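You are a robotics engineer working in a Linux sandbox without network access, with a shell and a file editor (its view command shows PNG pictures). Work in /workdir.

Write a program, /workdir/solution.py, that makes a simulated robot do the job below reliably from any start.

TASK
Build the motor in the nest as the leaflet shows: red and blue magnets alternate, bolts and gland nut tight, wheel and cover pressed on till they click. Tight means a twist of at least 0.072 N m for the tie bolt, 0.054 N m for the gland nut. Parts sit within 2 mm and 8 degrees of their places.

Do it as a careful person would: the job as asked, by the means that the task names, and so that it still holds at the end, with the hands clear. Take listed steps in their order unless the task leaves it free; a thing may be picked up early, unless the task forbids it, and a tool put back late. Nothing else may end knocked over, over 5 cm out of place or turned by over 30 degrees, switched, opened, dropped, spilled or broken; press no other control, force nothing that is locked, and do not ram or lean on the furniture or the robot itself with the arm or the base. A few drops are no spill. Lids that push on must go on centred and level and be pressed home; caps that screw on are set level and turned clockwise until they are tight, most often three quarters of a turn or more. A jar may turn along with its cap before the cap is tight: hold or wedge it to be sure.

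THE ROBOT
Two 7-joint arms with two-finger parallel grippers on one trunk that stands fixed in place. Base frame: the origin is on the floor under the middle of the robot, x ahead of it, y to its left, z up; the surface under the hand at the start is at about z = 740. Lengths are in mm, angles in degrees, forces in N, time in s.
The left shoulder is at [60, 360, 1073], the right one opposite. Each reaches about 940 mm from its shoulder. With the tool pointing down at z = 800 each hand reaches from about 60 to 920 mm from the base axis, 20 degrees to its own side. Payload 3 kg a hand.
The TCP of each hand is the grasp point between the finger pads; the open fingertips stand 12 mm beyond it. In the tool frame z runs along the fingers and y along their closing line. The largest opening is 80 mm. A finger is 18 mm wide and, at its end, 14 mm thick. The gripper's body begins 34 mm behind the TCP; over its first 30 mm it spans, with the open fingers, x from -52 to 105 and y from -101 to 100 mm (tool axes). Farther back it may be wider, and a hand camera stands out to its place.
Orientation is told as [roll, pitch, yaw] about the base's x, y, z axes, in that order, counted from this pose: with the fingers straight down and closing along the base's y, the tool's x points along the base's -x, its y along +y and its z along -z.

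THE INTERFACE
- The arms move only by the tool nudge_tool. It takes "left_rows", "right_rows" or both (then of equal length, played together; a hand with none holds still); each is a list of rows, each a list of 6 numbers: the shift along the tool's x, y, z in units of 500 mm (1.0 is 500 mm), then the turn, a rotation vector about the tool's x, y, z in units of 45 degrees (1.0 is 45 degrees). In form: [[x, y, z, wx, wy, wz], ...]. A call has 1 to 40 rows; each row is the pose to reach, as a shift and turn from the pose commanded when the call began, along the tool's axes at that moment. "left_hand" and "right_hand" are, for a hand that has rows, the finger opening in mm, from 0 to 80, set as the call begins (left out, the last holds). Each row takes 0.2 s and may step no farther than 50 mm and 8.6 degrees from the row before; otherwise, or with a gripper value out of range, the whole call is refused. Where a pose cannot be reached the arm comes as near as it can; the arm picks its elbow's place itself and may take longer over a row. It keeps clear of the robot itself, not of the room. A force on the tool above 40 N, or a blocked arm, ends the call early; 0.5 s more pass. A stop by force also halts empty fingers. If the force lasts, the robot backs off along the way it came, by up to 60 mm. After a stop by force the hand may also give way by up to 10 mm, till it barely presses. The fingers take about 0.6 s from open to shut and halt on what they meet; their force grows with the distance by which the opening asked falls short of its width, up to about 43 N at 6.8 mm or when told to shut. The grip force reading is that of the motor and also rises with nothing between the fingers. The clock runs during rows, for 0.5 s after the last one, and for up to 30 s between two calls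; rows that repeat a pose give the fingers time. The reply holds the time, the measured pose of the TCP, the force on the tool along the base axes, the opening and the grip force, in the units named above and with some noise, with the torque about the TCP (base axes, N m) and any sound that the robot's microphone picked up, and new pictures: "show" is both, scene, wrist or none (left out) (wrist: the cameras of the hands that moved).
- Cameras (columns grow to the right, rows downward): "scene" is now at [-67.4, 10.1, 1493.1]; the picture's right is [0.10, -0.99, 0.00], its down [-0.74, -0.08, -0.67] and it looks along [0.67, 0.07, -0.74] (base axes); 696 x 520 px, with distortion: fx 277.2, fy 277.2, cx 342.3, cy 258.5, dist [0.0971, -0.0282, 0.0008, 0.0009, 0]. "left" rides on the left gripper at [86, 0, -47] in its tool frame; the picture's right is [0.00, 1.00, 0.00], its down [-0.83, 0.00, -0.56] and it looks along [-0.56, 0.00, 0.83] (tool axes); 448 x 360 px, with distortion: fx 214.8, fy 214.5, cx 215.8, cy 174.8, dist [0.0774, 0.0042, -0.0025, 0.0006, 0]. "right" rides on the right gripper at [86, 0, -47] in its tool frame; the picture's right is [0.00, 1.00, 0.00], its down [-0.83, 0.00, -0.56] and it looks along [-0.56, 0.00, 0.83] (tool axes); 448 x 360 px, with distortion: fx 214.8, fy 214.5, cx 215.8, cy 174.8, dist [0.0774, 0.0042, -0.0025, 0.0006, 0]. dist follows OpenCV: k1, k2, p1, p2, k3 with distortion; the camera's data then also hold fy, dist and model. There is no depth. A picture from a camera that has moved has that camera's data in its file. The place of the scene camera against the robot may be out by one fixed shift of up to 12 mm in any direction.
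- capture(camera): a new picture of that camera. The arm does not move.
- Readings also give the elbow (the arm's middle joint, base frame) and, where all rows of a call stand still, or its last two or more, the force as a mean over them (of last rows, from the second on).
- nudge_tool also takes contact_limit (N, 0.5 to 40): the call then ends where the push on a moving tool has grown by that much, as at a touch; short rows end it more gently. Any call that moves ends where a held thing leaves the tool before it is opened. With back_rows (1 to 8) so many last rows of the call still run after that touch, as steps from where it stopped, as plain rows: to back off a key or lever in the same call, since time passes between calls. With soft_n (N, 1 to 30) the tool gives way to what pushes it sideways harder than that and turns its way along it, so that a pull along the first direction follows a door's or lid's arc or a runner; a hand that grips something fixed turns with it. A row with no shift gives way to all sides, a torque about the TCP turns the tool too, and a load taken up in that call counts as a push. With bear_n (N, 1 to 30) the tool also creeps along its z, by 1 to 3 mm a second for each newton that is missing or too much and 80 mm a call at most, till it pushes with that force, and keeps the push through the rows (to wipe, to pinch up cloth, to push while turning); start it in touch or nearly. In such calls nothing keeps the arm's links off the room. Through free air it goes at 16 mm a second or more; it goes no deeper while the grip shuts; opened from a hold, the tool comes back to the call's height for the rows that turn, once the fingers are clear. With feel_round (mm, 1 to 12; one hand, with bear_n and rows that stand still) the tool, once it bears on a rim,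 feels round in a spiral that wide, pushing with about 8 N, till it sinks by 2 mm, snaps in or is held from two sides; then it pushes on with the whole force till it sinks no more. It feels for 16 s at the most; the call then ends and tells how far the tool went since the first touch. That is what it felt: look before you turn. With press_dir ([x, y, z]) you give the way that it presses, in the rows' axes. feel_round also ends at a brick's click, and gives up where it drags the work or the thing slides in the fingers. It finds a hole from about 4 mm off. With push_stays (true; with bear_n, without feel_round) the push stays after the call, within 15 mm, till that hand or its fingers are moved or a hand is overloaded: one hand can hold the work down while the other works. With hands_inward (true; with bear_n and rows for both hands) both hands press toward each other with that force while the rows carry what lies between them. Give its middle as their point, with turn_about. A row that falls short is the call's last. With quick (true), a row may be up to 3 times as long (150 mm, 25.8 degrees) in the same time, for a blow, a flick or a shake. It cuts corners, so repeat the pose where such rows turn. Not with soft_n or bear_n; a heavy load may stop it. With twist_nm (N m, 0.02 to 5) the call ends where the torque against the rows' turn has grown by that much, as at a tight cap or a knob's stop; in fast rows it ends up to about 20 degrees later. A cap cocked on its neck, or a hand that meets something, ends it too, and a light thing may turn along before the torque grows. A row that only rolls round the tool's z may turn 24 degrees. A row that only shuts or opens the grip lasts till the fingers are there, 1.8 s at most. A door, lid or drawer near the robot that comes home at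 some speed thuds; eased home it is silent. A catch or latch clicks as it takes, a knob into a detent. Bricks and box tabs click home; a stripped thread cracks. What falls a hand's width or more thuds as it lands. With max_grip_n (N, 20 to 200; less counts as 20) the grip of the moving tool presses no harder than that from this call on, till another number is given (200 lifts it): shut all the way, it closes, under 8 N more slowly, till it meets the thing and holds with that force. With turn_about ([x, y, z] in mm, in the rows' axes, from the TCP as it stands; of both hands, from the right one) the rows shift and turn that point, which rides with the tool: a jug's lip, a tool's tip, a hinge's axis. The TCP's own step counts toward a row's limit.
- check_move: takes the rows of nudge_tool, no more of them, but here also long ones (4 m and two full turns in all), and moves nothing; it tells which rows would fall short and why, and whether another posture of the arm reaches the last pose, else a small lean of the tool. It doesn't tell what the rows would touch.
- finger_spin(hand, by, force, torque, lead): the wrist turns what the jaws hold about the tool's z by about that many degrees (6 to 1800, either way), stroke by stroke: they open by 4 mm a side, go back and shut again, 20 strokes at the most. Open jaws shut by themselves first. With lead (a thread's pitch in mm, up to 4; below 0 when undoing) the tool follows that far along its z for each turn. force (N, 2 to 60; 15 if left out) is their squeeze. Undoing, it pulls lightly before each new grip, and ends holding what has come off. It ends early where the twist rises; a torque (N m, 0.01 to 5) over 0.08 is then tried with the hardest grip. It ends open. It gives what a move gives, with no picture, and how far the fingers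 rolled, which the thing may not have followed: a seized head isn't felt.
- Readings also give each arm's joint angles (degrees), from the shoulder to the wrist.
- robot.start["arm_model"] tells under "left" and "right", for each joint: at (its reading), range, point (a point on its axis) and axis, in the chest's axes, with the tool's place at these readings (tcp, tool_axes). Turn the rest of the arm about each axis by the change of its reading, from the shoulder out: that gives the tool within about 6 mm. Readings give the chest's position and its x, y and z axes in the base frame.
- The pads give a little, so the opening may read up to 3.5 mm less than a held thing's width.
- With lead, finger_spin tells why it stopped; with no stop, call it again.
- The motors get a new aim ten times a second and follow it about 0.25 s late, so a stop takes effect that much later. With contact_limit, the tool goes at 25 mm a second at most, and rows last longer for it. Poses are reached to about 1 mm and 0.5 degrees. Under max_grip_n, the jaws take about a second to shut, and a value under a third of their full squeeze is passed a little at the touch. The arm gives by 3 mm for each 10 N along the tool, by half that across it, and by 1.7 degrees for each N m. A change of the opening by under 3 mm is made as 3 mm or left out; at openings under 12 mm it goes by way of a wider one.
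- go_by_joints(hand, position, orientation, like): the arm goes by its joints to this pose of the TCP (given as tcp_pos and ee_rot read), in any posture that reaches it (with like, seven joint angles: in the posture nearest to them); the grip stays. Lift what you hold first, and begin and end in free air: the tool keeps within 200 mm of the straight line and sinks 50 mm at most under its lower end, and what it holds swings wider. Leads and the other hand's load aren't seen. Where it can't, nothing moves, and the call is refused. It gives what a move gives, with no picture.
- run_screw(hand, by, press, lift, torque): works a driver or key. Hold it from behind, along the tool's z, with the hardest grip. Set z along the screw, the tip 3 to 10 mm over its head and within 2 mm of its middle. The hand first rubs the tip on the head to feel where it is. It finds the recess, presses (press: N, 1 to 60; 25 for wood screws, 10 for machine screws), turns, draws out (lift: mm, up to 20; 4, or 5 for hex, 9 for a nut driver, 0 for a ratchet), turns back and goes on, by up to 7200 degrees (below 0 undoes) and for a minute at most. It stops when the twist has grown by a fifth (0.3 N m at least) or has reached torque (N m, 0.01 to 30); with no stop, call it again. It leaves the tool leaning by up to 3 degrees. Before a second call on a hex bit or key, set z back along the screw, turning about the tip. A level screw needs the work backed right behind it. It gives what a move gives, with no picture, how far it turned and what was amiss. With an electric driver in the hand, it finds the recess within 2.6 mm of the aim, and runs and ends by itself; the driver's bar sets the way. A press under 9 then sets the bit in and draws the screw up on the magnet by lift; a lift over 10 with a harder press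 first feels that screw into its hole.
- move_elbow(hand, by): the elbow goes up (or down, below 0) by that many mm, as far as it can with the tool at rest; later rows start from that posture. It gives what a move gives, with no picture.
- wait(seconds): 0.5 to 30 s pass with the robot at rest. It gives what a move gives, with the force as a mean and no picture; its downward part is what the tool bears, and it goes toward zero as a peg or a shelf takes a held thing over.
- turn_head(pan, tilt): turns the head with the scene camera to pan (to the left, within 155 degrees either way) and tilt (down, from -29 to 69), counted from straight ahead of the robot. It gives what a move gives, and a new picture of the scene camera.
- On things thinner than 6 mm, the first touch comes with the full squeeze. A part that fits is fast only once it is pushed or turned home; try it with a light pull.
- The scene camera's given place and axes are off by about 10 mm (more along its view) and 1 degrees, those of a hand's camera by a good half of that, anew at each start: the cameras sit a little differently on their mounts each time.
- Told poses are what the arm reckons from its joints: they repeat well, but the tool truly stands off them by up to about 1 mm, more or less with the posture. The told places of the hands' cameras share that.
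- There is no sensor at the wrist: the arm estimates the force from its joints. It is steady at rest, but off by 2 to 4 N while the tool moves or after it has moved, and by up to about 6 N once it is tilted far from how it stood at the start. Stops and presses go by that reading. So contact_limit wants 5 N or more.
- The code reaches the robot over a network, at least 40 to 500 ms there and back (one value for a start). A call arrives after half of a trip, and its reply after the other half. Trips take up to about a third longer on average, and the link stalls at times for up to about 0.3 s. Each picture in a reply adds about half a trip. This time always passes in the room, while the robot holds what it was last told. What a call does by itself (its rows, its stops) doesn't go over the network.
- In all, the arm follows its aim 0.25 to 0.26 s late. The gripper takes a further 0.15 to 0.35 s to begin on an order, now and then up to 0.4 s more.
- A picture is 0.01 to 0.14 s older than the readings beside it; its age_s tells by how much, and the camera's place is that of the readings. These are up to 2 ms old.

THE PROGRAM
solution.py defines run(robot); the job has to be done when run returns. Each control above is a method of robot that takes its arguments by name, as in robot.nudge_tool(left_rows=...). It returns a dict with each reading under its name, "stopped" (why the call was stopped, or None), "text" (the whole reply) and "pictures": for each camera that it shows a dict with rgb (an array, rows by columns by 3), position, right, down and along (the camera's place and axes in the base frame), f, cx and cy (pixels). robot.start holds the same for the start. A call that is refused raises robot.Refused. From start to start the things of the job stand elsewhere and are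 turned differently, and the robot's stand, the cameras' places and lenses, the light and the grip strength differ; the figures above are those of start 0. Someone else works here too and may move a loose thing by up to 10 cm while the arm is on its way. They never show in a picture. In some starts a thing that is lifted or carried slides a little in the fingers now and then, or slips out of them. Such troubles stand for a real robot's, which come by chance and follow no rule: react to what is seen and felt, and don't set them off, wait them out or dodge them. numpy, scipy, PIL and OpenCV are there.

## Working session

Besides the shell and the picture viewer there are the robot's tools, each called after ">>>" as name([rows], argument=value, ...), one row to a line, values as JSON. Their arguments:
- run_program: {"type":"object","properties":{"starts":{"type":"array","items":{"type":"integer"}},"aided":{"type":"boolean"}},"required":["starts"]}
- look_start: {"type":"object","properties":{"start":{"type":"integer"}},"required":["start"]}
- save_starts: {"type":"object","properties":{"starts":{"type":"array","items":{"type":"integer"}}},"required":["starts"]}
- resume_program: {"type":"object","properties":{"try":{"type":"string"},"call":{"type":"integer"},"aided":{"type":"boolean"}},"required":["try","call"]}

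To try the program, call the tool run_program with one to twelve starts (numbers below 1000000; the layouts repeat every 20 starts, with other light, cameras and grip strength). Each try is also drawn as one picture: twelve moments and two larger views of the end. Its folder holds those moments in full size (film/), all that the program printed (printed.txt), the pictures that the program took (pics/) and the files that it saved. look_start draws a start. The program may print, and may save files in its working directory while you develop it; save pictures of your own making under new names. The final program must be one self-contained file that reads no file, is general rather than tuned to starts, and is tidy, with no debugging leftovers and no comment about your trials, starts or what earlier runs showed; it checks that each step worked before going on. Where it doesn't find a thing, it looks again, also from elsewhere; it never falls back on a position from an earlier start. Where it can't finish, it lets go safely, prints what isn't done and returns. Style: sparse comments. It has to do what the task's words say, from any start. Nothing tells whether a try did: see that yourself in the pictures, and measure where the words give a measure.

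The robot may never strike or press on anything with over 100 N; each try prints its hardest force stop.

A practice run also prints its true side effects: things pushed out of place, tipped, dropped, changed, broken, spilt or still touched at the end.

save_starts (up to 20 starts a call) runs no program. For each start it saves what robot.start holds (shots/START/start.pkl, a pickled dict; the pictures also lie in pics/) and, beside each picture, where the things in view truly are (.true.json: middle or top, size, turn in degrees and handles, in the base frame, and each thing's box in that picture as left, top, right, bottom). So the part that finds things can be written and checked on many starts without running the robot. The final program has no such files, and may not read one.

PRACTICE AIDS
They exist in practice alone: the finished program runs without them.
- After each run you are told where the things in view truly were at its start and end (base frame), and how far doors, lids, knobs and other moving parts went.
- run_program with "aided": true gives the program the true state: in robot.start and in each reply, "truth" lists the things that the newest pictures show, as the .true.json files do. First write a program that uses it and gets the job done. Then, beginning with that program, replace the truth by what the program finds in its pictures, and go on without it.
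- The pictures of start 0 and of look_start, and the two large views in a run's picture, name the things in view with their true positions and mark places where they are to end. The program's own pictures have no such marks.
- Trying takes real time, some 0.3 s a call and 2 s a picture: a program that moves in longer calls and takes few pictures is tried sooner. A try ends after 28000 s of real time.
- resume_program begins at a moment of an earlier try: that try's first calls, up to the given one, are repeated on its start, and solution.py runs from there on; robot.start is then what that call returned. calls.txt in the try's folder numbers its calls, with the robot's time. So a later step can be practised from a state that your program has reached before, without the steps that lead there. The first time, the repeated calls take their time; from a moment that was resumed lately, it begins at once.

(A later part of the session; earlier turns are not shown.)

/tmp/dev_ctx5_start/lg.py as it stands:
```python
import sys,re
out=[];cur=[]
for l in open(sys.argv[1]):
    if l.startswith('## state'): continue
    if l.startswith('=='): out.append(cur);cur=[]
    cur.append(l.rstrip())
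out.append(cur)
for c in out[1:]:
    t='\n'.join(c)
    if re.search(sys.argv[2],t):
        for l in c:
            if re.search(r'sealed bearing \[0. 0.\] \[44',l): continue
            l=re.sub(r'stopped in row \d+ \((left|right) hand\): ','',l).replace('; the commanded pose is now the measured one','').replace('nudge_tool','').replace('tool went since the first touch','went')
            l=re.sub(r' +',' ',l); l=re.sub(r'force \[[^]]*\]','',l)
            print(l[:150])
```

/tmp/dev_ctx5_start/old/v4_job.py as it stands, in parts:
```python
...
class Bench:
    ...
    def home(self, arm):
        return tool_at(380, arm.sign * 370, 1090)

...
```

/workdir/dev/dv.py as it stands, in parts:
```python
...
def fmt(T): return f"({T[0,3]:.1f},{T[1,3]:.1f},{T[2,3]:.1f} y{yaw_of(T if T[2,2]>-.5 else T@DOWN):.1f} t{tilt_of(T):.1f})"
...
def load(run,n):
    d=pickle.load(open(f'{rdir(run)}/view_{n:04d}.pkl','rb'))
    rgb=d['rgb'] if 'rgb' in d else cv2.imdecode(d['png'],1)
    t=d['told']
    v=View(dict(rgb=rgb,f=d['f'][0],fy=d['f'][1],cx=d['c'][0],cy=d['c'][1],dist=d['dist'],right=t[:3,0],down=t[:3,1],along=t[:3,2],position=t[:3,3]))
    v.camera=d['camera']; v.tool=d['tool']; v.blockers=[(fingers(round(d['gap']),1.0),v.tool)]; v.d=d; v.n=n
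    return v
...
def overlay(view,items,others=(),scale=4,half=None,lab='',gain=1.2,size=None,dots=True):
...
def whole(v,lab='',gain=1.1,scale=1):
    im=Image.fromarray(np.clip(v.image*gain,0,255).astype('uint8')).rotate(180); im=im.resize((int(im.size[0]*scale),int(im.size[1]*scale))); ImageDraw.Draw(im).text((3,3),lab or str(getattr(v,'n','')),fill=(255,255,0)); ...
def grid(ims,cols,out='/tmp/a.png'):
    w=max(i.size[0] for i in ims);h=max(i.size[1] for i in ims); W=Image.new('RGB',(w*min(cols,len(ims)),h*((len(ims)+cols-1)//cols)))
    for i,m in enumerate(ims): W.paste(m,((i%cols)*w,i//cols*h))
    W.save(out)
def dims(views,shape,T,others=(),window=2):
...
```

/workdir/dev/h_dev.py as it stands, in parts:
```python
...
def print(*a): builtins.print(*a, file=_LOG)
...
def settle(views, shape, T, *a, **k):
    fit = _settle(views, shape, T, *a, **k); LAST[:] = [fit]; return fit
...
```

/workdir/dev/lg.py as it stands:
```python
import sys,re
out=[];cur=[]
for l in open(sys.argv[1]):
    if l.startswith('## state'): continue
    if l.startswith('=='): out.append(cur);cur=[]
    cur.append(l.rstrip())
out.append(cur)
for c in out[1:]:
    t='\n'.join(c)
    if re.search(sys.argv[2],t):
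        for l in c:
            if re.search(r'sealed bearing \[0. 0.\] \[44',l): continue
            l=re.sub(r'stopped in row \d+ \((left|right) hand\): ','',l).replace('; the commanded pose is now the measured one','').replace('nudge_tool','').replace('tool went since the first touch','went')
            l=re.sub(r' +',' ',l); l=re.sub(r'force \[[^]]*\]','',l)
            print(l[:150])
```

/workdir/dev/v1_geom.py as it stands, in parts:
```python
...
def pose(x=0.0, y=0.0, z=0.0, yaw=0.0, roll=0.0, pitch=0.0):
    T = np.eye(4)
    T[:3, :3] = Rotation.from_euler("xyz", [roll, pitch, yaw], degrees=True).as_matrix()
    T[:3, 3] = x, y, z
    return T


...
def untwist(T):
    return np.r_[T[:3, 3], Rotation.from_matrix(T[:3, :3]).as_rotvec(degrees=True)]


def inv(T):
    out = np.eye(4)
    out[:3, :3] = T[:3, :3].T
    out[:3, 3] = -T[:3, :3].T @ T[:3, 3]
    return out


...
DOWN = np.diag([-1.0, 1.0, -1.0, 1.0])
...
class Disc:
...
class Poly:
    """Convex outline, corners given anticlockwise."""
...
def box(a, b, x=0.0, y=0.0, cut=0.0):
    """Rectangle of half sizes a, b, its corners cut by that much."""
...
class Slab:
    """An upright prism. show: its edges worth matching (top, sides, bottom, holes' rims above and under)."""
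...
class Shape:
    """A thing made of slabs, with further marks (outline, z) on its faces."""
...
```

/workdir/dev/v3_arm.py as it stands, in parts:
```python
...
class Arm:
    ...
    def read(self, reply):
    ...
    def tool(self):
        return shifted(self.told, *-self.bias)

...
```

```bash
cd /workdir/dev; cat > /tmp/t1.py <<'E'
import re,glob,sys,collections
rows=collections.defaultdict(list)
for f in sorted(glob.glob(f'/workdir/runs/{sys.argv[1]}*/log.txt')):
    t=open(f).read()
    for blk in t.split('\n== ')[1:]:
        head=blk.split('\n')[0]; name=re.sub(r' \d','',' '.join(head.split()[:-1]))
        ev=[]
        for l in blk.split('\n'):
            m=re.match(r'\s+in hand v(\d+) (\S+) (\S+) \[(.*?)\]',l)
            if m: x=[float(v) for v in m[4].split()]; ev.append(f"[z{x[2]:+.1f} p{x[4]:+.1f}{' SLID' if m[3]=='SLID' else ''}]")
            m=re.match(r'\s+lowered to (\S+)',l)
            if m: ev.append('ok' if float(m[1])<2.6 else 'hit%.0f'%float(m[1]))
            if 'went:' in l: ev.append('feel'+re.search(r'went: \[(.*?)\]',l)[1].replace(' ',''))
            if 'run_screw' in l: ev.append('CLICK' if 'click' in l else 'no')
        if ev: rows[name].append(f.split('/')[3][9:]+':'+' '.join(ev))
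for k,v in rows.items():
    if len(sys.argv)>2 and not re.search(sys.argv[2],k): continue
    clean=[r for r in v if re.fullmatch(r'\d+:\[[^S]*\] (ok|CLICK)',r)]
    ps=[float(re.search(r' p(\S+?)\]',r)[1]) for r in clean]
    print('##',k,len(v),'clean',len(clean),'pitch',sorted(ps)[::max(1,len(ps)//12)])
    for r in v:
        if r not in clean: print('    ',r[:260])
E
python3 /tmp/t1.py '02[89]'
```

```text
## fit flange 24 clean 24 pitch [-0.8, -0.4, -0.2, -0.2, -0.0, 0.3, 0.4, 0.5, 0.5, 0.6, 0.6, 0.8]
## fit front bearing 24 clean 21 pitch [-1.4, -1.0, -0.9, -0.8, -0.7, -0.7, -0.7, -0.7, -0.7, -0.6, -0.5, -0.5, -0.4, -0.4, -0.4, -0.4, -0.3, -0.2, 0.0, 0.0, 0.3]
     244:[z+0.0 p+0.1 SLID] ok
     247:[z+0.0 p-0.8 SLID] [z+0.1 p-0.8] hit3
     251:[z-0.2 p+0.8 SLID] [z-0.1 p+0.3] ok
## fit rotor 24 clean 22 pitch [-1.7, -1.5, -1.5, -1.4, -1.4, -1.3, -1.3, -1.0, -0.8, -0.8, -0.8, -0.7, -0.6, -0.6, -0.6, -0.6, -0.6, -0.6, -0.5, -0.5, -0.4, -0.4]
     243:[z-0.1 p-1.2] hit40
     271:[z+0.1 p-1.5] hit40 [z+0.1 p+1.0 SLID] [z-0.0 p-0.2] hit39 [z+0.2 p-0.3 SLID] [z+0.0 p+1.2] ok [z+0.2 p-1.7] ok
## fit magnet 66 clean 42 pitch [-0.6, -0.1, -0.1, -0.1, -0.0, 0.0, -0.0, 0.1, 0.1, 0.1, 0.2, 0.3, 0.4, 0.6]
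     240:[z-0.2 p+0.2 SLID] [z-0.1 p+0.1] hit17 [z+0.1 p+0.1] hit13 [z+0.1 p+0.5 SLID] [z-0.1 p+0.1] hit17 [z+0.0 p+0.2] hit17 [z+0.1 p+0.2] hit11 [z-0.1 p-0.1] hit20 [z+0.0 p-0.0] ok
     241:[z+0.1 p+0.5 SLID] [z-0.0 p+0.1] hit12 [z-0.2 p-0.1] hit12 [z-0.0 p+0.3 SLID] [z+0.0 p+0.1] hit14
     241:[z-0.1 p+0.5 SLID] [z+0.1 p+0.0] hit13 [z-0.0 p-0.1] hit12
     242:[z+0.3 p+0.4] hit14
     242:[z-0.6 p-0.4 SLID] [z-0.1 p+0.2 SLID] [z-0.4 p-0.0] hit12 [z+0.4 p+0.1] hit9
     243:[z-0.0 p+0.4 SLID] [z-0.2 p-0.0] hit26 [z+0.3 p+0.0] hit26 [z+0.0 p+0.0] hit26 [z-0.0 p-0.0] hit26 [z+0.0 p-0.0] ok [z+0.1 p+0.5 SLID] [z-0.0 p+0.9 SLID]
     244:[z-0.2 p+0.7 SLID] [z-0.2 p-0.6 SLID] [z+0.1 p-0.1 SLID] [z-0.4 p+0.8 SLID] [z-0.1 p+0.4] hit16 [z-0.7 p+0.2] hit15 [z-0.3 p+0.2] hit13 [z+0.1 p+0.3] hit13 [z+0.7 p+0.4] hit8
     245:[z-0.3 p-0.6 SLID] [z+0.0 p-0.1] hit13 [z-0.1 p-0.5 SLID] [z-0.1 p+0.3 SLID]
     246:[z-0.2 p-1.0 SLID] [z-0.1 p+0.4 SLID] [z+0.7 p-0.3] hit15 [z+0.0 p-0.1 SLID] [z+0.0 p+0.1] ok [z-0.1 p+0.4 SLID] [z-0.1 p-0.6 SLID]
     247:[z+0.1 p-0.1 SLID] [z-0.2 p-0.0 SLID]
     248:[z-0.2 p+0.2 SLID] [z-0.3 p-0.7 SLID] [z+0.1 p+0.0 SLID] [z-0.1 p+0.3] hit13 [z-0.2 p+0.3] hit12 [z-0.2 p+0.4] hit12 [z-0.2 p+0.1] ok [z-0.2 p+0.2 SLID] [z-0.3 p-0.5 SLID] [z+0.1 p+0.0 SLID]
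     249:[z+0.1 p-0.1 SLID] [z+0.0 p-0.0] hit18 [z-0.2 p-0.2] hit12 [z+0.2 p+0.1] hit9
     251:[z-0.2 p-0.1 SLID] [z+0.0 p+0.0] hit17 [z-0.6 p-0.2] hit12 [z+0.1 p+0.1] hit10 [z-0.3 p-0.1 SLID] [z-0.0 p-0.0] hit11 [z-0.1 p-0.0] hit11 [z-0.1 p-0.6 SLID] [z-0.0 p-0.2] hit11 [z-0.1 p-0.2] hit11 [z-0.0 p-0.2] hit10 [z+0.0 p-0.2] hit10 [z+0.0 p-0.2] hit10
     251:[z-0.1 p+0.6 SLID] [z-0.0 p+0.1] hit13 [z+0.2 p+0.3 SLID] [z-0.4 p-0.1 SLID]
     36:[z-0.0 p+0.7 SLID] [z+1.1 p+0.2] hit25 [z+0.2 p-0.5 SLID] [z+0.2 p-0.2] ok
     260:[z-0.1 p+0.0] hit14
     262:[z-0.0 p+0.1] hit14
     264:[z-0.0 p+2.7] hit14
     264:[z+0.1 p-0.1 SLID] hit14
     265:[z-0.1 p+0.1] hit14
     265:[z+0.2 p+0.1] hit14
     266:[z+0.8 p+0.6] hit15
     268:[z+0.1 p+0.1] hit14
     268:[z+0.2 p+0.1] hit13
## fit balance ring 11 clean 11 pitch [-0.8, -0.7, -0.5, -0.5, -0.2, -0.2, -0.2, -0.2, -0.0, 0.1, 0.1]
## fit stator 11 clean 11 pitch [-0.6, -0.3, -0.2, -0.2, -0.1, -0.1, 0.0, -0.0, 0.1, 0.1, 0.4]
## fit rear bearing 11 clean 11 pitch [-0.2, -0.1, -0.0, -0.0, 0.1, 0.1, 0.5, 0.8, 0.9, 0.9, 1.1]
## fit washer 11 clean 11 pitch [-1.9, -1.8, -1.8, -1.7, -1.6, -1.6, -1.2, -1.0, -0.9, -0.7, -0.6]
## fit shield 11 clean 11 pitch [-0.4, -0.4, -0.4, -0.3, -0.2, -0.1, 0.0, 0.0, 0.0, -0.0, 0.0]
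## fit bolt 38 clean 30 pitch [-0.3, -0.2, -0.2, -0.2, -0.1, -0.1, -0.0, 0.1, 0.1, 0.1, 0.4, 0.4, 0.4, 0.5, 0.6]
     262:[z-0.1 p+0.3] hit44
     264:[z+0.3 p+0.0] hit43
     266:[z-0.1 p-0.6] hit42
     266:[z+0.4 p-0.1] hit42
     266:[z+0.7 p-0.0] hit43
     268:[z+0.2 p+0.8] hit42
     271:[z-0.0 p+0.2] hit42
     271:[z+0.3 p-0.1] hit46
## tighten bolt 32 clean 29 pitch [-2.1, -2.0, -1.9, -1.8, -1.2, -1.0, -0.6, -0.3, -0.3, -0.3, -0.2, -0.1, 0.1, 0.3, 0.8]
     267:[z-0.1 p-0.4] no [z+0.2 p+0.1] no [z-0.1 p+0.1] no [z-0.1 p+0.2] no [z-0.0 p+0.1] no [z+0.2 p+0.1] no [z+0.2 p+0.2] no
     268:[z-0.0 p-0.1] no [z-0.0 p-0.0] no [z-0.0 p+0.3] no [z-0.0 p+0.1] no [z-0.0 p+0.2] no [z-0.0 p-0.1] no [z-0.0 p+0.3] no [z-0.0 p-0.0] no
     36:[z-0.1 p-0.3] no [z-0.0 p+0.0] no [z+0.0 p+0.1] no [z+0.3 p-0.0] no [z+0.1 p+0.3] no [z+0.0 p-0.1] no [z+0.4 p+0.2] no [z-0.0 p+0.2] no
## put_back driver 6 clean 5 pitch [0.0, 0.2, 0.2, 0.3, 0.4]
     271:[z+0.0 p+0.8] hit63
## fit hall board 6 clean 5 pitch [-0.4, -0.2, -0.1, 0.1, 0.2]
     266:[z-0.2 p-1.3 SLID] hit3
## click_on wheel 3 clean 2 pitch [-0.1, -0.0]
     262:[z+0.3 p+1.4] hit3 [z-0.7 p-0.9 SLID] ok
## click_on cover 3 clean 3 pitch [-0.5, 0.3, 0.6]
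## screw_on gland nut 3 clean 0 pitch []
     262:[z-0.5 p-0.1] hit4
     263:[z-0.5 p-0.5] hit4
     271:[z-0.1 p-0.3] hit4
```

```bash
cd /workdir/dev; grep -h "first touch" ../runs/029_start262/log.txt | head -3; cat > /tmp/t2.py <<'E'
exec(open('/workdir/dev/dv.py').read())
import re,sys
for f in sorted(glob.glob('/workdir/runs/029*/log.txt')):
    run=f.split('/')[3]; t=open(f).read()
    for blk in t.split('\n== ')[1:]:
        if not re.match('fit (bolt|magnet)',blk) or 'first touch' not in blk: continue
        n=int(re.findall(r'in hand v(\d+)',blk)[0]); v=load(run,n)
        w=np.array([float(x) for x in re.search(r'first touch: \[(.*?)\]',blk)[1].split(',')])
        x=re.search(r'in hand v\d+ \S+ \S+ (\[.*?\])',blk)[1]
        print(run,blk.split(' t=')[0],n,v.d['side'],'went tool',(v.tool[:3,:3].T@w).round(1),'fit',x,'G',untwist(v.d['grasp']@DOWN)[:3].round(1), re.search(r'gap (\S+)',blk)[1])
E
python3 /tmp/t2.py
```

```text
   [131 ] the right tool went since the first touch: [-1.6, -1.3, 0.1]
   [264 ] the right tool went since the first touch: [-2.1, 2.1, -45.8] | row 4 (right): it sank and bears again, or is held from two sides
   [352 ] the right tool went since the first touch: [-1.6, 2.6, 0.4] | row 4 (right): it sank and bears again, or is held from two sides
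029_start260 fit magnet 3 130 left went tool [ 0.6  0.2 13.6] fit [-0.    0.01 -0.1  -0.13  0.03  0.03] G [-0.  -0.1 26.6] 11.5
029_start262 fit magnet 1 128 right went tool [ 1.3  1.6 -0.1] fit [-0.   -0.12 -0.04  0.34  0.12 -0.03] G [ 0.   0.2 27.3] 11.1
029_start262 fit bolt 2 261 right went tool [ 2.7  0.1 45.8] fit [-0.02 -0.2  -0.14  0.46  0.32  0.  ] G [-0.3  0.1 56. ] 3.1
029_start264 fit magnet 2 124 right went tool [-0.4  1.3  0. ] fit [ 0.09  0.15 -0.03 -0.3   2.66  0.01] G [-0.   0.  27.2] 11.3
029_start264 fit magnet 3 137 right went tool [ 1.1  2.1 20.4] fit [ 0.   -0.24  0.09  0.6  -0.12 -0.04] G [ 0.   0.2 26.7] 11.2
029_start264 fit bolt 1 249 right went tool [ 6.1  3.1 45.6] fit [ 0.03  0.17  0.27 -0.12  0.03  0.  ] G [-0.5 -0.  57.1] 8.3
029_start265 fit magnet 1 117 right went tool [ 0.9  0.9 15.2] fit [ 0.   -0.14 -0.07  0.2   0.12  0.03] G [ 0.   0.2 26.8] 11.4
029_start265 fit magnet 3 142 right went tool [ 0.6 -0.3  0.1] fit [ 0.01 -0.11  0.19  0.21  0.06  0.01] G [ 0.   0.7 26.4] 11.4
029_start266 fit magnet 4 144 right went tool [ 1.2 -2.3  0.1] fit [ 0.07 -0.26  0.81  0.56  0.57 -0.  ] G [ 0.   0.4 27.1] 11.2
029_start266 fit bolt 1 231 right went tool [-0.8 -0.2 47.3] fit [ 0.    0.05 -0.09 -0.42 -0.56 -0.  ] G [-0.2 -0.1 56.5] 3.2
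029_start266 fit bolt 3 259 right went tool [-0.7  1.6 47. ] fit [-0.    0.22  0.43 -0.25 -0.06 -0.  ] G [-0.2 -0.1 55.5] 3.2
029_start266 fit bolt 4 271 right went tool [ 0.8  0.5 47.9] fit [ 0.03 -0.15  0.69  0.26 -0.02  0.  ] G [-0.1 -0.1 56.2] 3.2
029_start268 fit magnet 3 130 right went tool [ 1.3 -1.4 15.8] fit [ 0.   -0.11  0.05  0.21  0.08  0.01] G [ 0.   0.3 26.7] 11.3
029_start268 fit magnet 4 143 right went tool [-1.6 -0.8 -0.1] fit [ 0.02 -0.08  0.2   0.13  0.12  0.  ] G [-0.  -0.2 26.8] 11.3
029_start268 fit bolt 4 264 right went tool [ 1.6 -1.6  0. ] fit [-0.   -0.06  0.16 -0.07  0.75 -0.  ] G [ 0.1 -0.1 55.6] 3.2
029_start271 fit bolt 2 260 left went tool [-0.   2.3 42.9] fit [-0.    0.12 -0.03 -0.08  0.18 -0.  ] G [-0.1  0.1 55.7] 3.1
029_start271 fit bolt 3 274 right went tool [-1.5  1.  47.9] fit [ 0.01  0.09  0.26 -0.47 -0.09 -0.  ] G [-0.4 -0.2 55.9] 3.1
```

```bash
cd /workdir/dev; python3 lg.py ../runs/029_start269/log.txt '== fit magnet [34]' | head -60; python3 lg.py ../runs/029_start262/log.txt 'fell short|== click_on wheel' | head -50
```

```text
== fit magnet 3 t=413
 confirm v131 True 0.73 [ 0.06 0.1 0.03 0.06 0.05 -0.42] (-50.0,-187.9,4.0 y-0.4 t0.1) TRUE[-50, -188, 19] z4..33 y-90 t0
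 redness -0.69
 confirm v134 True 0.76 [-0.22 -0.04 0.02 -0.22 0.01 2.82] (-50.2,-188.0,4.1 y2.4 t0.2) TRUE[-50, -188, 19] z4..33 y-90 t0
 confirm v135 True 0.71 [ 0.32 0.74 -0.1 -0.04 -0.09 -0.99] (-49.8,-188.2,4.0 y1.4 t0.2) TRUE[-50, -188, 19] z4..33 y-90 t0
 confirm v135 True 0.7 [ 0.2 -0. 0.07 -0.08 -0.05 0.55] (-50.0,-188.0,4.1 y3.0 t0.2) TRUE[-50, -188, 19] z4..33 y-90 t0
 gripped left (0.0,0.2,27.4 y-90.0 t179.9) lean 0 cost 5 gap 11.6 j [ 14. 53. 31. 93. -36. 44. -25.]
 [139 ] row 5 (left): the held thing left the tool
the magnet 3 slipped out of the left hand
 confirm v146 True 0.76 [-0. 0.26 0.21 -0.12 0.02 0.24] (-50.0,-187.8,4.2 y0.2 t0.1) TRUE[-50, -188, 19] z4..33 y-88 t0
 FOUND magnet 3 (-50.0,-187.8,4.2 y0.2 t0.1) TRUE[-50, -188, 19] z4..33 y-88 t0
 confirm v149 True 0.72 [-0.3 0.07 0.01 0.04 0.03 0.34] (-50.3,-187.7,4.2 y0.6 t0.1) TRUE[-50, -188, 19] z4..33 y-88 t0
 redness -0.75
 confirm v152 True 0.75 [-0.02 -0.05 0.04 -0.2 0.02 2.86] (-50.3,-187.8,4.3 y3.4 t0.3) TRUE[-50, -188, 19] z4..33 y-88 t0
 confirm v153 True 0.75 [-0.5 0.17 -0.07 -0.01 -0.08 -0.84] (-49.8,-187.6,4.2 y2.6 t0.3) TRUE[-50, -188, 19] z4..33 y-88 t0
 confirm v153 True 0.74 [ 0.54 -0.05 -0.25 -0.02 -0.13 2.44] (-49.8,-187.9,4.0 y5.9 t0.3) TRUE[-50, -188, 19] z4..33 y-88 t0
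 gripped left (-0.0,0.0,26.7 y-90.0 t180.0) lean 0 cost 5 gap 11.6 j [ 14. 53. 31. 93. -36. 44. -22.]
 in hand v157 0.7 0 [-0.01 0.21 0.13 -0.53 -0.12 0.04] load (11.6,-0.6,97.8 y89.8 t0.2) TRUE[12, -1, 112] z98..127 y-3 t1
 lowered to -0.4 (11.1,-0.2,74.4 y89.8 t0.7) 
 redness -0.43
 redness 0.05
 inspect v162 True TRUE[12, -1, 74] z59..88 y-3 t0 | base (0.1,-0.5,12.0 y88.0 t0.4)
== fit magnet 4 t=520
 confirm v165 True 0.73 [-0.04 0.15 0.02 0.05 0.03 -0. ] (-50.1,-223.8,4.0 y-0.0 t0.1) TRUE[-50, -224, 19] z4..33 y-90 t0
 redness -0.77
 confirm v168 True 0.74 [-0.11 -0.05 0.04 -0.22 0.01 3.32] (-50.2,-223.9,4.1 y3.3 t0.2) TRUE[-50, -224, 19] z4..33 y-90 t0
 confirm v169 True 0.7 [ 0.48 0.69 -0.12 -0.03 -0.09 -1.38] (-49.7,-224.3,4.0 y1.9 t0.2) TRUE[-50, -224, 19] z4..33 y-90 t0
 confirm v169 True 0.64 [ 0.13 -0.04 0.05 0.01 -0.02 0.18] (-50.0,-224.0,4.1 y3.5 t0.2) TRUE[-50, -224, 19] z4..33 y-90 t0
 gripped left (0.0,0.0,26.5 y-90.0 t180.0) lean 0 cost 9 gap 11.6 j [ 18. 57. 31. 86. -36. 48. -24.]
 [173 ] row 8 (left): the held thing left the tool
the magnet 4 slipped out of the left hand
 confirm v178 False 0.18 [ 1.26 -0.76 0.25 0.02 0.03 -0.37] (-45.7,-227.8,4.3 y-0.4 t0.0) TRUE[-60, -205, 22] z16..28 y-80 t90
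 recognise v181 207 0.7 (-51.7,-200.5,-0.7 y9.8 t5.3) TRUE[-60, -205, 22] z16..28 y-80 t90
 FOUND magnet 4 (-51.7,-200.5,-0.7 y9.8 t5.3) TRUE[-60, -205, 22] z16..28 y-80 t90
 confirm v185 True 0.85 [-0.18 -0.06 0.04 0.03 0.01 -0.85] (-51.9,-200.5,-0.7 y9.0 t5.3) TRUE[-60, -205, 22] z16..28 y-80 t90
 redness -0.88
 confirm v189 True 0.63 [ 0.77 0.42 -0.02 -0.02 0.03 0.57] (-53.1,-201.1,-0.7 y9.6 t5.3) TRUE[-60, -205, 22] z16..28 y-80 t90
 confirm v190 True 0.54 [ 0.47 -0.6 0.09 0.02 0.07 0.19] (-51.7,-200.7,-0.6 y9.7 t5.3) TRUE[-60, -205, 22] z16..28 y-80 t90
 confirm v190 True 0.6 [ 0.48 0.21 0.03 -0.05 0.02 -0.17] (-51.6,-200.9,-0.6 y9.4 t5.2) TRUE[-60, -205, 22] z16..28 y-80 t90
 [192 ] row 1 (left): touch
 [193 ] row 1 (left): touch
the fingers were stopped short of the magnet 4
 confirm v196 True 0.86 [-0.29 -0.34 0.04 0.05 0.01 -0.28] (-51.9,-201.2,-0.6 y9.1 t5.3) TRUE[-60, -206, 22] z16..28 y-80 t90
 redness -0.88
 confirm v200 True 0.63 [ 0.27 -0.13 0.02 -0.03 -0.02 0.57] (-51.7,-201.4,-0.6 y9.7 t5.3) TRUE[-60, -206, 22] z16..28 y-80 t90
 confirm v201 True 0.58 [ 0.03 -0.74 0.09 0.03 0.04 0.31] (-51.7,-201.1,-0.5 y10.0 t5.3) TRUE[-60, -206, 22] z16..28 y-80 t90
 confirm v201 True 0.54 [ 0.05 0.03 -0.02 -0.05 -0.01 0.32] (-51.6,-201.4,-0.6 y10.0 t5.2) TRUE[-60, -206, 22] z16..28 y-80 t90
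 [203 ] row 2 (left): touch
 [204 ] row 1 (left): touch
the fingers were stopped short of the magnet 4
 confirm v207 True 0.85 [ 0.15 0.26 0.07 -0.01 0.01 -0.83] (-51.4,-202.1,-0.5 y9.2 t5.2) TRUE[-60, -206, 22] z16..28 y-81 t90
 redness -0.88
 confirm v211 True 0.62 [ 0.15 -0.13 0.02 -0.05 -0.03 -0.06] (-51.3,-202.2,-0.5 y9.1 t5.2) TRUE[-60, -206, 22] z16..28 y-81 t90
 confirm v212 True 0.56 [-0. -0.52 0.05 0.04 0.07 0.84] (-51.3,-201.8,-0.5 y10.0 t5.2) TRUE[-60, -206, 22] z16..28 y-81 t90
 confirm v212 True 0.53 [ 0.04 0.04 -0.18 -0.07 0.03 0.43] (-51.3,-202.2,-0.7 y9.5 t5.1) TRUE[-60, -206, 22] z16..28 y-81 t90
 [214 ] row 1 (left): touch
 [215 ] row 1 (left): touch
the fingers were stopped short of the magnet 4
 confirm v218 True 0.85 [-0.16 -0.03 0.05 -0.01 0. -0.82] (-50.4,-203.3,-0.6 y8.7 t5.1) TRUE[-59, -207, 22] z16..28 y-81 t90
 redness -0.88
== click_on wheel t=1444
 confirm v333 True 0.87 [ 0.21 0.03 -0.02 -0. 0. -0. ] (23.5,-426.9,0.0 y-0.1 t0.0) TRUE[24, -427, 5] z0..10 y-51 t0
 confirm v335 True 0.65 [ 0.21 -0.04 0.2 0.05 -0.22 -0. ] (23.8,-427.0,0.2 y-0.1 t0.3) TRUE[24, -427, 5] z0..10 y-51 t0
 confirm v335 True 0.72 [ 0.06 -0.04 0.32 0.02 -0.39 -0.01] (23.6,-427.0,0.4 y-0.1 t0.4) TRUE[24, -427, 5] z0..10 y-51 t0
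 gripped right (-8.2,-0.0,14.1 y0.0 t165.1) lean 15 cost 32 gap 22.3 j [ -9. 47. -1. 103. 12. 15. -21.]
 [340 ] row 3 (right): touch
 ASIDE (-69.7,-379.9,0.1 y-0.1 t0.8)
 confirm v343 True 0.75 [ 0.04 0.12 -0.06 0.04 -0.08 -0.02] (-70.3,-379.8,0.1 y-0.1 t0.8) TRUE[-70, -380, 5] z0..10 y-51 t0
 confirm v344 True 0.7 [ 0.62 -0.3 0.09 0.25 -0.15 -0.1 ] (-69.6,-380.1,0.2 y-0.2 t0.7) TRUE[-70, -380, 5] z0..10 y-51 t0
 confirm v344 True 0.71 [ 0.05 -0.27 0.56 0.15 -0.3 -0.06] (-70.2,-380.1,0.7 y-0.1 t0.6) TRUE[-70, -380, 5] z0..10 y-51 t0
 gripped right (0.0,0.0,12.4 y0.0 t179.9) lean 1 cost 3 gap 22.6 j [ -5. 39. -2. 114. 3. 28. -8.]
 in hand v348 0.69 0 [ 0.01 0.02 0.35 0.08 1.4 -0. ] load (0.4,-1.1,136.3 y16.4 t1.4) TRUE[1, 0, 140] z135..146 y-31 t0
 [350 ] row 3 (right): touch
 lowered to 2.7 (-0.1,0.0,121.7 y16.4 t0.4) 
 [352 ] the right went: [-1.6, 2.6, 0.4] | row 4 (right): it sank and bears again, or is held from two sides
 in hand v354 0.73 SLID [-0.05 -0.21 -0.66 0.05 -0.87 -0. ] load (0.1,1.7,135.5 y16.3 t1.2) TRUE[0, 3, 140] z134..145 y-30 t1
 [356 ] row 3 (right): touch
 lowered to 0.8 (-0.4,0.3,121.4 y16.3 t0.5) 
 [357 ] heard: snap
the right arm was stopped on its way (fell short)
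 inspect v364 True 0.78 [-0.07 0.77 0.29 0.06 -0.13 -0. ] | rival 0.78 (-0.1,0.5,119.5 y1.5 t1.5) TRUE[0, 1, 124] z119..130 y-30 t0 | base (-1.4,-1.2,
== click_on cover t=1548
 confirm v365 True 0.78 [-0.13 0.12 0.16 0.12 0.06 -0.01] (-195.3,-170.1,0.3 y-0.1 t0.2) TRUE[-195, -170, 16] z0..32 y-104 t0
 confirm v366 True 0.6 [-0.5 -0.06 0.4 -0.06 0.39 0.02] (-195.0,-170.1,0.7 y-0.0 t0.6) TRUE[-195, -170, 16] z0..32 y-104 t0
 confirm v366 True 0.66 [ 0.05 -0.1 0.32 0.01 -0.07 -0.01] (-195.3,-170.2,0.6 y-0.1 t0.2) TRUE[-195, -170, 16] z0..32 y-104 t0
 gripped right (0.2,0.0,19.3 y15.0 t179.8) lean 0 cost 2 gap 52.2 j [ 10. 27. 5. 137. -9. 16. 9.]
 in hand v370 0.42 0 [-0.05 -0.22 -0.23 0.24 -0.54 -0. ] load (1.1,-0.2,139.4 y13.8 t0.2) TRUE[1, 1, 155] z138..171 y-90 t1
 [372 ] row 2 (right): touch
 lowered to 2.5 (0.3,0.8,112.5 y13.8 t0.4) 
 [373 ] heard: snap
the right arm was stopped on its way (fell short)
 inspect v380 True 0.72 [ 0.03 0.63 1.01 0.45 -0.06 -0.02] | rival 0.72 (-0.0,1.2,111.1 y-1.0 t0.6) TRUE[0, 2, 126] z110..143 y-90 t0 | base (0.1,1.1,
```

```bash
cd /workdir/dev; python3 lg.py ../runs/029_start36/log.txt '== tighten bolt 1' ; python3 lg.py ../runs/029_start263/log.txt '== tighten|put_back';  python3 lg.py ../runs/029_start262/log.txt '== tighten|put_back'; sed -n 355,362p ../runs/029_start262/calls.txt | cut -c1-200; grep -n -B3 -A2 "fell short" ../runs/029_start262/log.txt | cut -c1-150
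```

```text
== tighten bolt 1 t=869
 confirm v281 True 0.85 [ 0.97 0.59 -0.26 0.33 -0.41 0.59] (99.7,-305.7,4.8 y0.6 t0.5)
 confirm v282 True 0.86 [ 0.4 0.06 -0.32 -0.19 -0.4 0.21] (102.9,-307.0,4.5 y0.8 t0.8)
 confirm v282 True 0.83 [ 0.03 -0.95 0.68 -0.2 -0.02 0.18] (99.8,-307.1,5.5 y0.8 t0.5)
 gripped right (-0.7,0.0,198.6 y0.0 t179.9) lean 1 cost 2 gap 41.9 j [ 7. 18. -7. 114. 3. 47. -2.]
 in hand v286 0.55 0 [-0.14 -0.41 -0.43 -0.43 -2.05 -0.25] load (28.9,28.7,123.9 y30.2 t2.3)
 [287 run_screw] heard: click | turned: 0.0 | stopped: the twist has grown
== tighten bolt 1 t=925
 confirm v270 True 0.84 [ 0.34 0.45 -0.14 0.1 -0.38 -0.07] (100.1,-306.4,4.9 y5.9 t0.4)
 confirm v271 True 0.82 [-0.45 0. -0.02 0.14 -0.21 -5.42] (103.1,-306.5,4.9 y0.5 t0.6)
 confirm v271 True 0.85 [-0.29 -0.2 0.19 0.06 -0.02 -4.76] (99.9,-306.8,5.1 y1.2 t0.4)
 gripped right (-0.3,-0.0,198.7 y-0.0 t180.0) lean 0 cost 2 gap 42.1 j [ 10. 27. -6. 101. 4. 52. 1.]
 in hand v275 0.6 0 [-0.25 -0.14 0.16 -0.17 -1.2 -0.18] load (26.7,26.1,122.1 y29.9 t1.2)
 [276 run_screw] heard: click | turned: 0.0 | stopped: the twist has grown
== tighten bolt 2 t=974
 in hand v277 0.64 0 [-0.21 -0.11 -0.21 -0.09 0. -0.13] load (-23.2,24.4,124.3 y30.1 t0.2)
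 [278 run_screw] heard: click | turned: 0.0 | stopped: the twist has grown
== tighten bolt 3 t=1005
 in hand v279 0.69 0 [-0.27 0.14 0.12 0.07 -0.17 -0.06] load (-23.1,-23.1,123.8 y29.9 t0.3)
 [280 run_screw] heard: click | turned: 0.0 | stopped: the twist has grown
== tighten bolt 4 t=1032
 in hand v281 0.71 0 [-0.27 0.11 0.12 0.14 0.17 0.01] load (22.7,-23.6,123.6 y29.9 t0.2)
 [282 run_screw] heard: click | turned: 0.0 | stopped: the twist has grown
== put_back driver t=1063
 in hand v283 0.78 0 [-0.22 0.04 0.08 -0.01 0.38 0.02] load (98.4,-305.7,79.8 y-0.1 t0.6)
 lowered to -0.5 (101.0,-307.2,4.6 y-0.1 t0.6) 
 confirm v287 True 0.82 [-0.36 -0.52 0.04 -0.42 -0.63 -0.12] (102.8,-307.3,5.1 y-0.1 t0.8)
== tighten bolt 1 t=1015
 confirm v291 True 0.86 [ 0.6 0.49 -0.19 0.3 -0.28 0.6 ] (99.1,-305.9,4.8 y-2.4 t0.4)
 confirm v292 True 0.8 [ 0.17 -0.09 0.02 -0.24 -0.44 2.76] (103.1,-307.2,4.9 y0.4 t0.7)
 confirm v292 True 0.82 [ 0.3 -0.73 0.19 -0.09 -0.16 3.75] (99.7,-306.5,5.0 y1.4 t0.5)
 gripped right (-0.2,0.0,199.1 y0.0 t180.0) lean 1 cost 3 gap 42.1 j [ 1. 46. -2. 68. 2. 66. -2.]
 in hand v296 0.5 0 [-0.11 -0.15 -0.31 0.06 -1.96 -0.02] load (29.1,26.8,122.8 y30.1 t2.1)
 [297 run_screw] heard: click | turned: 0.0 | stopped: the twist has grown
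== tighten bolt 2 t=1062
 in hand v298 0.52 0 [-0.05 -0.01 -0.21 -0.16 -0.15 0.03] load (-24.2,23.8,124.6 y29.8 t0.2)
 [299 run_screw] turned: 0.0 | stopped: it turns freely and follows no thread
 in hand v300 0.52 0 [-0.05 -0. -0.03 0.02 0.04 0.03] load (-26.0,24.3,123.4 y29.8 t0.3)
 [301 run_screw] turned: 0.0 | stopped: no touch within 4 cm
 in hand v302 0.55 0 [-0.09 0.01 0.15 0.04 0.23 0.06] load (-23.8,20.2,122.7 y29.7 t0.3)
 [303 run_screw] turned: 0.0 | stopped: it turns freely and follows no thread
 in hand v304 0.53 0 [-0.07 -0.01 -0.07 -0.03 0.02 0.03] load (-22.1,26.3,123.1 y29.7 t0.1)
 [305 run_screw] turned: 0.0 | stopped: it turns freely and follows no thread
 in hand v306 0.57 0 [-0.21 0.01 0.04 0.1 -1.86 0.13] load (-20.9,25.5,122.9 y29.7 t1.8)
 [307 run_screw] heard: click | turned: 0.0 | stopped: the twist has grown
== tighten bolt 3 t=1231
 in hand v308 0.61 0 [-0.18 0.02 0.16 -0.04 0.36 0.13] load (-25.1,-23.6,123.8 y29.7 t0.6)
 [309 run_screw] turned: 0.0 | stopped: the bit has left its recess
 in hand v310 0.68 0 [-0.23 0.01 0.1 -0.09 0.96 0.16] load (-28.2,-23.4,123.1 y29.6 t0.9)
 [311 run_screw] turned: 0.0 | stopped: no touch within 4 cm
 in hand v312 0.75 0 [-0.24 -0.03 0.25 0.02 0.36 0.04] load (-25.0,-26.5,122.7 y30.2 t0.6)
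 [313 run_screw] heard: click | turned: 0.0 | stopped: the twist has grown
== tighten bolt 4 t=1362
 in hand v314 0.75 0 [-0.19 -0.03 0.1 0.15 -0.98 -0.02] load (26.3,-22.1,124.0 y30.0 t1.1)
 [315 run_screw] heard: click | turned: 0.0 | stopped: the twist has grown
== put_back driver t=1389
 in hand v316 0.74 0 [-0.16 0.03 0.05 -0.04 0.17 -0.02] load (99.5,-304.2,80.0 y0.1 t0.3)
 lowered to 0.7 (101.2,-307.9,5.7 y0.1 t1.0) 
 confirm v320 True 0.79 [ 1.33 -0.78 0.1 -0.47 -0.33 -1.64] (101.9,-306.8,5.1 y1.4 t0.6)
355 1520.2 s nudge_tool
356 1521.8 s nudge_tool
357 1524.5 s nudge_tool
358 1527.5 s nudge_tool
359 1530.2 s nudge_tool
360 1532.3 s nudge_tool
361 1534.8 s nudge_tool
362 1538.4 s go_by_joints
252-   [356 ] row 3 (right): touch
253-   lowered to 0.8 (-0.4,0.3,121.4 y16.3 t0.5) force [-0.7  2.1  0.3]
254-   [357 ] heard: snap
255:the right arm was stopped on its way (fell short)
256-   inspect v364 True 0.78 [-0.07  0.77  0.29  0.06 -0.13 -0.  ] | rival 0.78 (-0.1,0.5,119.5 y1.5 t1.5) TRUE[0, 1, 124] z119..130 y-30 t0 | base (
257-## state 364 t=1548 ok
--
264-   [372 ] row 2 (right): touch
265-   lowered to 2.5 (0.3,0.8,112.5 y13.8 t0.4) force [0.2 3.9 1.9]
266-   [373 ] heard: snap
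267:the right arm was stopped on its way (fell short)
268-   inspect v380 True 0.72 [ 0.03  0.63  1.01  0.45 -0.06 -0.02] | rival 0.72 (-0.0,1.2,111.1 y-1.0 t0.6) TRUE[0, 2, 126] z110..143 y-90 t0 | base 
269-## state 380 t=1600 ok
```

```bash
cd /workdir/dev; cat > /tmp/d1.py <<'E'
exec(open('/workdir/dev/dv.py').read())
ims=[whole(load('029_start263',n),scale=1.5,gain=1.25) for n in (270,271,275,283)]
grid(ims,2)
E
python3 /tmp/d1.py
```

```text
(no output)
```

View /tmp/a.png

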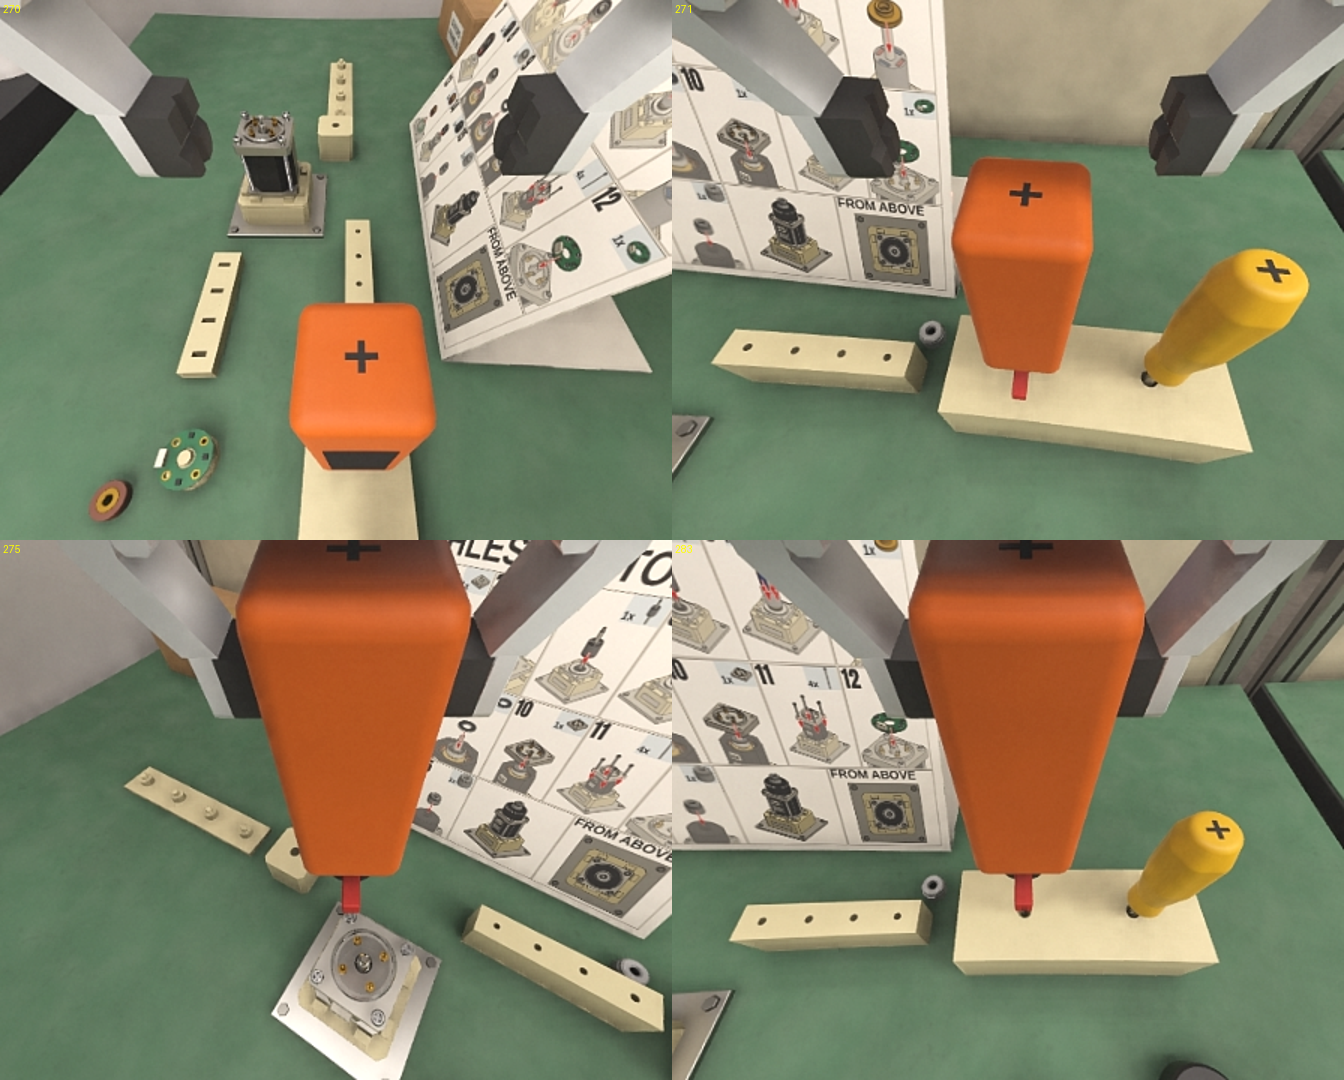

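```bash
cd /workdir/dev; cat > /tmp/d2.py <<'E'
exec(open('/workdir/dev/dv.py').read())
import re
def rounded(a,r):
    q=[(a-r+r*np.cos(t),a-r+r*np.sin(t)) for t in np.radians([0,30,60,90])]
    return Poly([pose(yaw=k)[:2,:2]@p for k in (0,90,180,270) for p in q])
cases=[]
for f in sorted(glob.glob('/workdir/runs/029*/log.txt')):
    run=f.split('/')[3]; t=open(f).read()
    if 'tighten bolt 1' not in t: continue
    blk=t.split('== tighten bolt 1')[1].split('\n== ')[0]
    c=[int(x) for x in re.findall(r'confirm v(\d+)',blk)]; h=int(re.findall(r'in hand v(\d+)',blk)[0])
    cases.append((run,c[0],c[1],h))
D=Shape(Slab(Disc(3),0,85),Slab(Disc(13),85,109),Slab(box(6,3,-25),100,106,"t"),Slab(rounded(21,6),113,217,"tsb"),Slab(box(17,17),109,221),step=1.6,marks=[(box(5,1),221),(box(1,5),221)])
ims=[]
for run,a,b,h in cases:
    vs=[load(run,a),load(run,b)]; v=load(run,h); home=vs[0].d['nest']@pose(100,-305,5)
    T=home@pose(0,-1,0)
    f=settle(vs,D,T,(1.5,1.5,.5,.6,.6,3),windows=(3,2,1.5,1.5))
    f0,f1=[settle([w],D,f.pose,(1.5,1.5,.5,.6,.6,3),windows=(3,2,1.5,1.5)) for w in vs]
    print(run,round(f.score,2),fmt(inv(home)@f.pose),'side',fmt(inv(home)@f0.pose),'top',fmt(inv(home)@f1.pose),'G',untwist(v.d['grasp']@DOWN).round(1))
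    if len(ims)<6:
        dims(vs,D,f.pose); print('   hand'); dims([v],D,v.tool@inv(v.d['grasp']),window=3)
        ims+=[overlay(w,[(D,f.pose)],size=440) for w in vs]+[overlay(v,[(D,v.tool@inv(v.d['grasp']))],size=440)]
grid(ims,3)
E
python3 /tmp/d2.py
```

```text
029_start260 0.64 (0.1,-1.8,0.5 y0.8 t0.6) side (0.1,0.1,0.2 y-0.1 t0.8) top (1.3,-2.3,0.3 y0.5 t0.8) G [  0.1  -0.  198.9  -0.   -0.1   0. ]
   curve 0 r~2.7 z~221.0 n=24 dr=-0.03 dz=+0.25 w=0.91 fit=0.70
   curve 1 r~2.7 z~221.0 n=24 dr=+0.04 dz=-0.05 w=0.89 fit=0.68
   curve 2 r~25.5 z~106.0 n=17 dr=+0.74 dz=-0.01 w=0.84 fit=0.63
   curve 3 r~23.0 z~217.0 n=141 dr=-0.55 dz=+0.22 w=0.74 fit=0.42
   curve 4 r~23.4 z~113.0 n=44 dr=-0.62 dz=-0.07 w=0.40 fit=0.15
   curve 5 r~26.7 z~164.4 n=172 dr=-0.20 dz=-0.00 w=0.88 fit=0.63
   hand
   curve 2 r~25.1 z~106.0 n=16 dr=+0.82 dz=-0.07 w=0.81 fit=0.44
   curve 3 r~23.0 z~217.0 n=41 dr=-0.24 dz=-0.23 w=0.48 fit=0.16
   curve 4 r~23.5 z~113.0 n=23 dr=-0.30 dz=-0.09 w=0.63 fit=0.13
   curve 5 r~27.1 z~164.4 n=86 dr=-0.22 dz=+0.00 w=0.89 fit=0.38
029_start261 0.7 (-0.1,-2.1,0.3 y0.3 t0.5) side (-0.2,-0.9,0.0 y0.0 t0.6) top (1.6,-2.3,-0.0 y0.1 t0.8) G [ -0.5  -0.  199.8   0.   -0.1  -0. ]
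   curve 0 r~2.7 z~221.0 n=24 dr=+0.14 dz=+0.13 w=0.91 fit=0.82
   curve 1 r~2.7 z~221.0 n=24 dr=+0.07 dz=-0.04 w=0.87 fit=0.63
   curve 2 r~25.7 z~106.0 n=18 dr=+0.92 dz=-0.28 w=0.92 fit=0.70
   curve 3 r~23.0 z~217.0 n=141 dr=-0.50 dz=+0.06 w=0.76 fit=0.48
   curve 4 r~23.4 z~113.0 n=44 dr=-1.09 dz=+0.03 w=0.72 fit=0.23
   curve 5 r~27.1 z~164.4 n=172 dr=-0.08 dz=+0.00 w=0.93 fit=0.81
   hand
   curve 0 r~2.7 z~221.0 n=12 dr=-0.14 dz=+0.42 w=0.77 fit=0.35
   curve 1 r~2.7 z~221.0 n=12 dr=-0.14 dz=-0.24 w=0.72 fit=0.29
   curve 2 r~25.1 z~106.0 n=16 dr=+0.19 dz=+0.00 w=0.86 fit=0.35
   curve 3 r~23.1 z~217.0 n=61 dr=-0.00 dz=-0.03 w=0.69 fit=0.34
   curve 4 r~23.5 z~113.0 n=23 dr=+0.09 dz=-0.11 w=0.57 fit=0.19
   curve 5 r~27.1 z~164.4 n=86 dr=-0.12 dz=+0.00 w=0.95 fit=0.35
029_start262 0.44 (1.4,-1.0,0.3 y0.2 t0.4) side (1.6,0.1,-0.3 y-0.1 t0.8) top (2.6,-2.1,0.1 y0.7 t1.1) G [ -0.2   0.  199.1   0.    0.    0. ]
029_start263 0.73 (-0.0,-1.7,0.3 y0.8 t0.5) side (-0.3,-1.1,-0.1 y-0.2 t0.4) top (2.7,-1.9,-0.1 y-0.0 t1.1) G [ -0.3  -0.  198.7  -0.    0.   -0. ]
029_start266 0.66 (-0.7,-1.6,0.6 y0.5 t0.4) side (-0.5,-0.8,0.3 y0.1 t0.4) top (1.4,-1.6,0.3 y0.3 t0.7) G [  0.1   0.  199.2   0.   -0.2  -0. ]
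029_start267 0.71 (0.5,-1.8,0.3 y0.7 t0.4) side (0.3,-0.1,0.1 y0.1 t0.6) top (1.8,-1.7,-0.1 y0.7 t0.6) G [ -0.2  -0.  198.6  -0.    0.1  -0. ]
029_start268 0.63 (-0.3,-2.2,0.6 y0.7 t0.3) side (-0.3,-0.3,0.3 y-0.1 t0.6) top (2.1,-2.3,0.1 y0.8 t1.0) G [ -0.4   0.  199.1   0.    0.    0. ]
029_start271 0.68 (1.5,-0.9,-0.0 y0.7 t0.4) side (1.6,1.0,-0.3 y0.2 t0.7) top (4.8,-1.3,-0.2 y0.6 t1.1) G [ -0.3   0.  199.3   0.    0.    0. ]
029_start36 0.7 (-0.1,-2.2,0.5 y0.6 t0.5) side (-0.0,-0.8,0.3 y-0.1 t0.6) top (1.5,-2.2,0.3 y0.6 t0.8) G [ -0.7   0.  198.6  -0.   -0.1   0. ]
```

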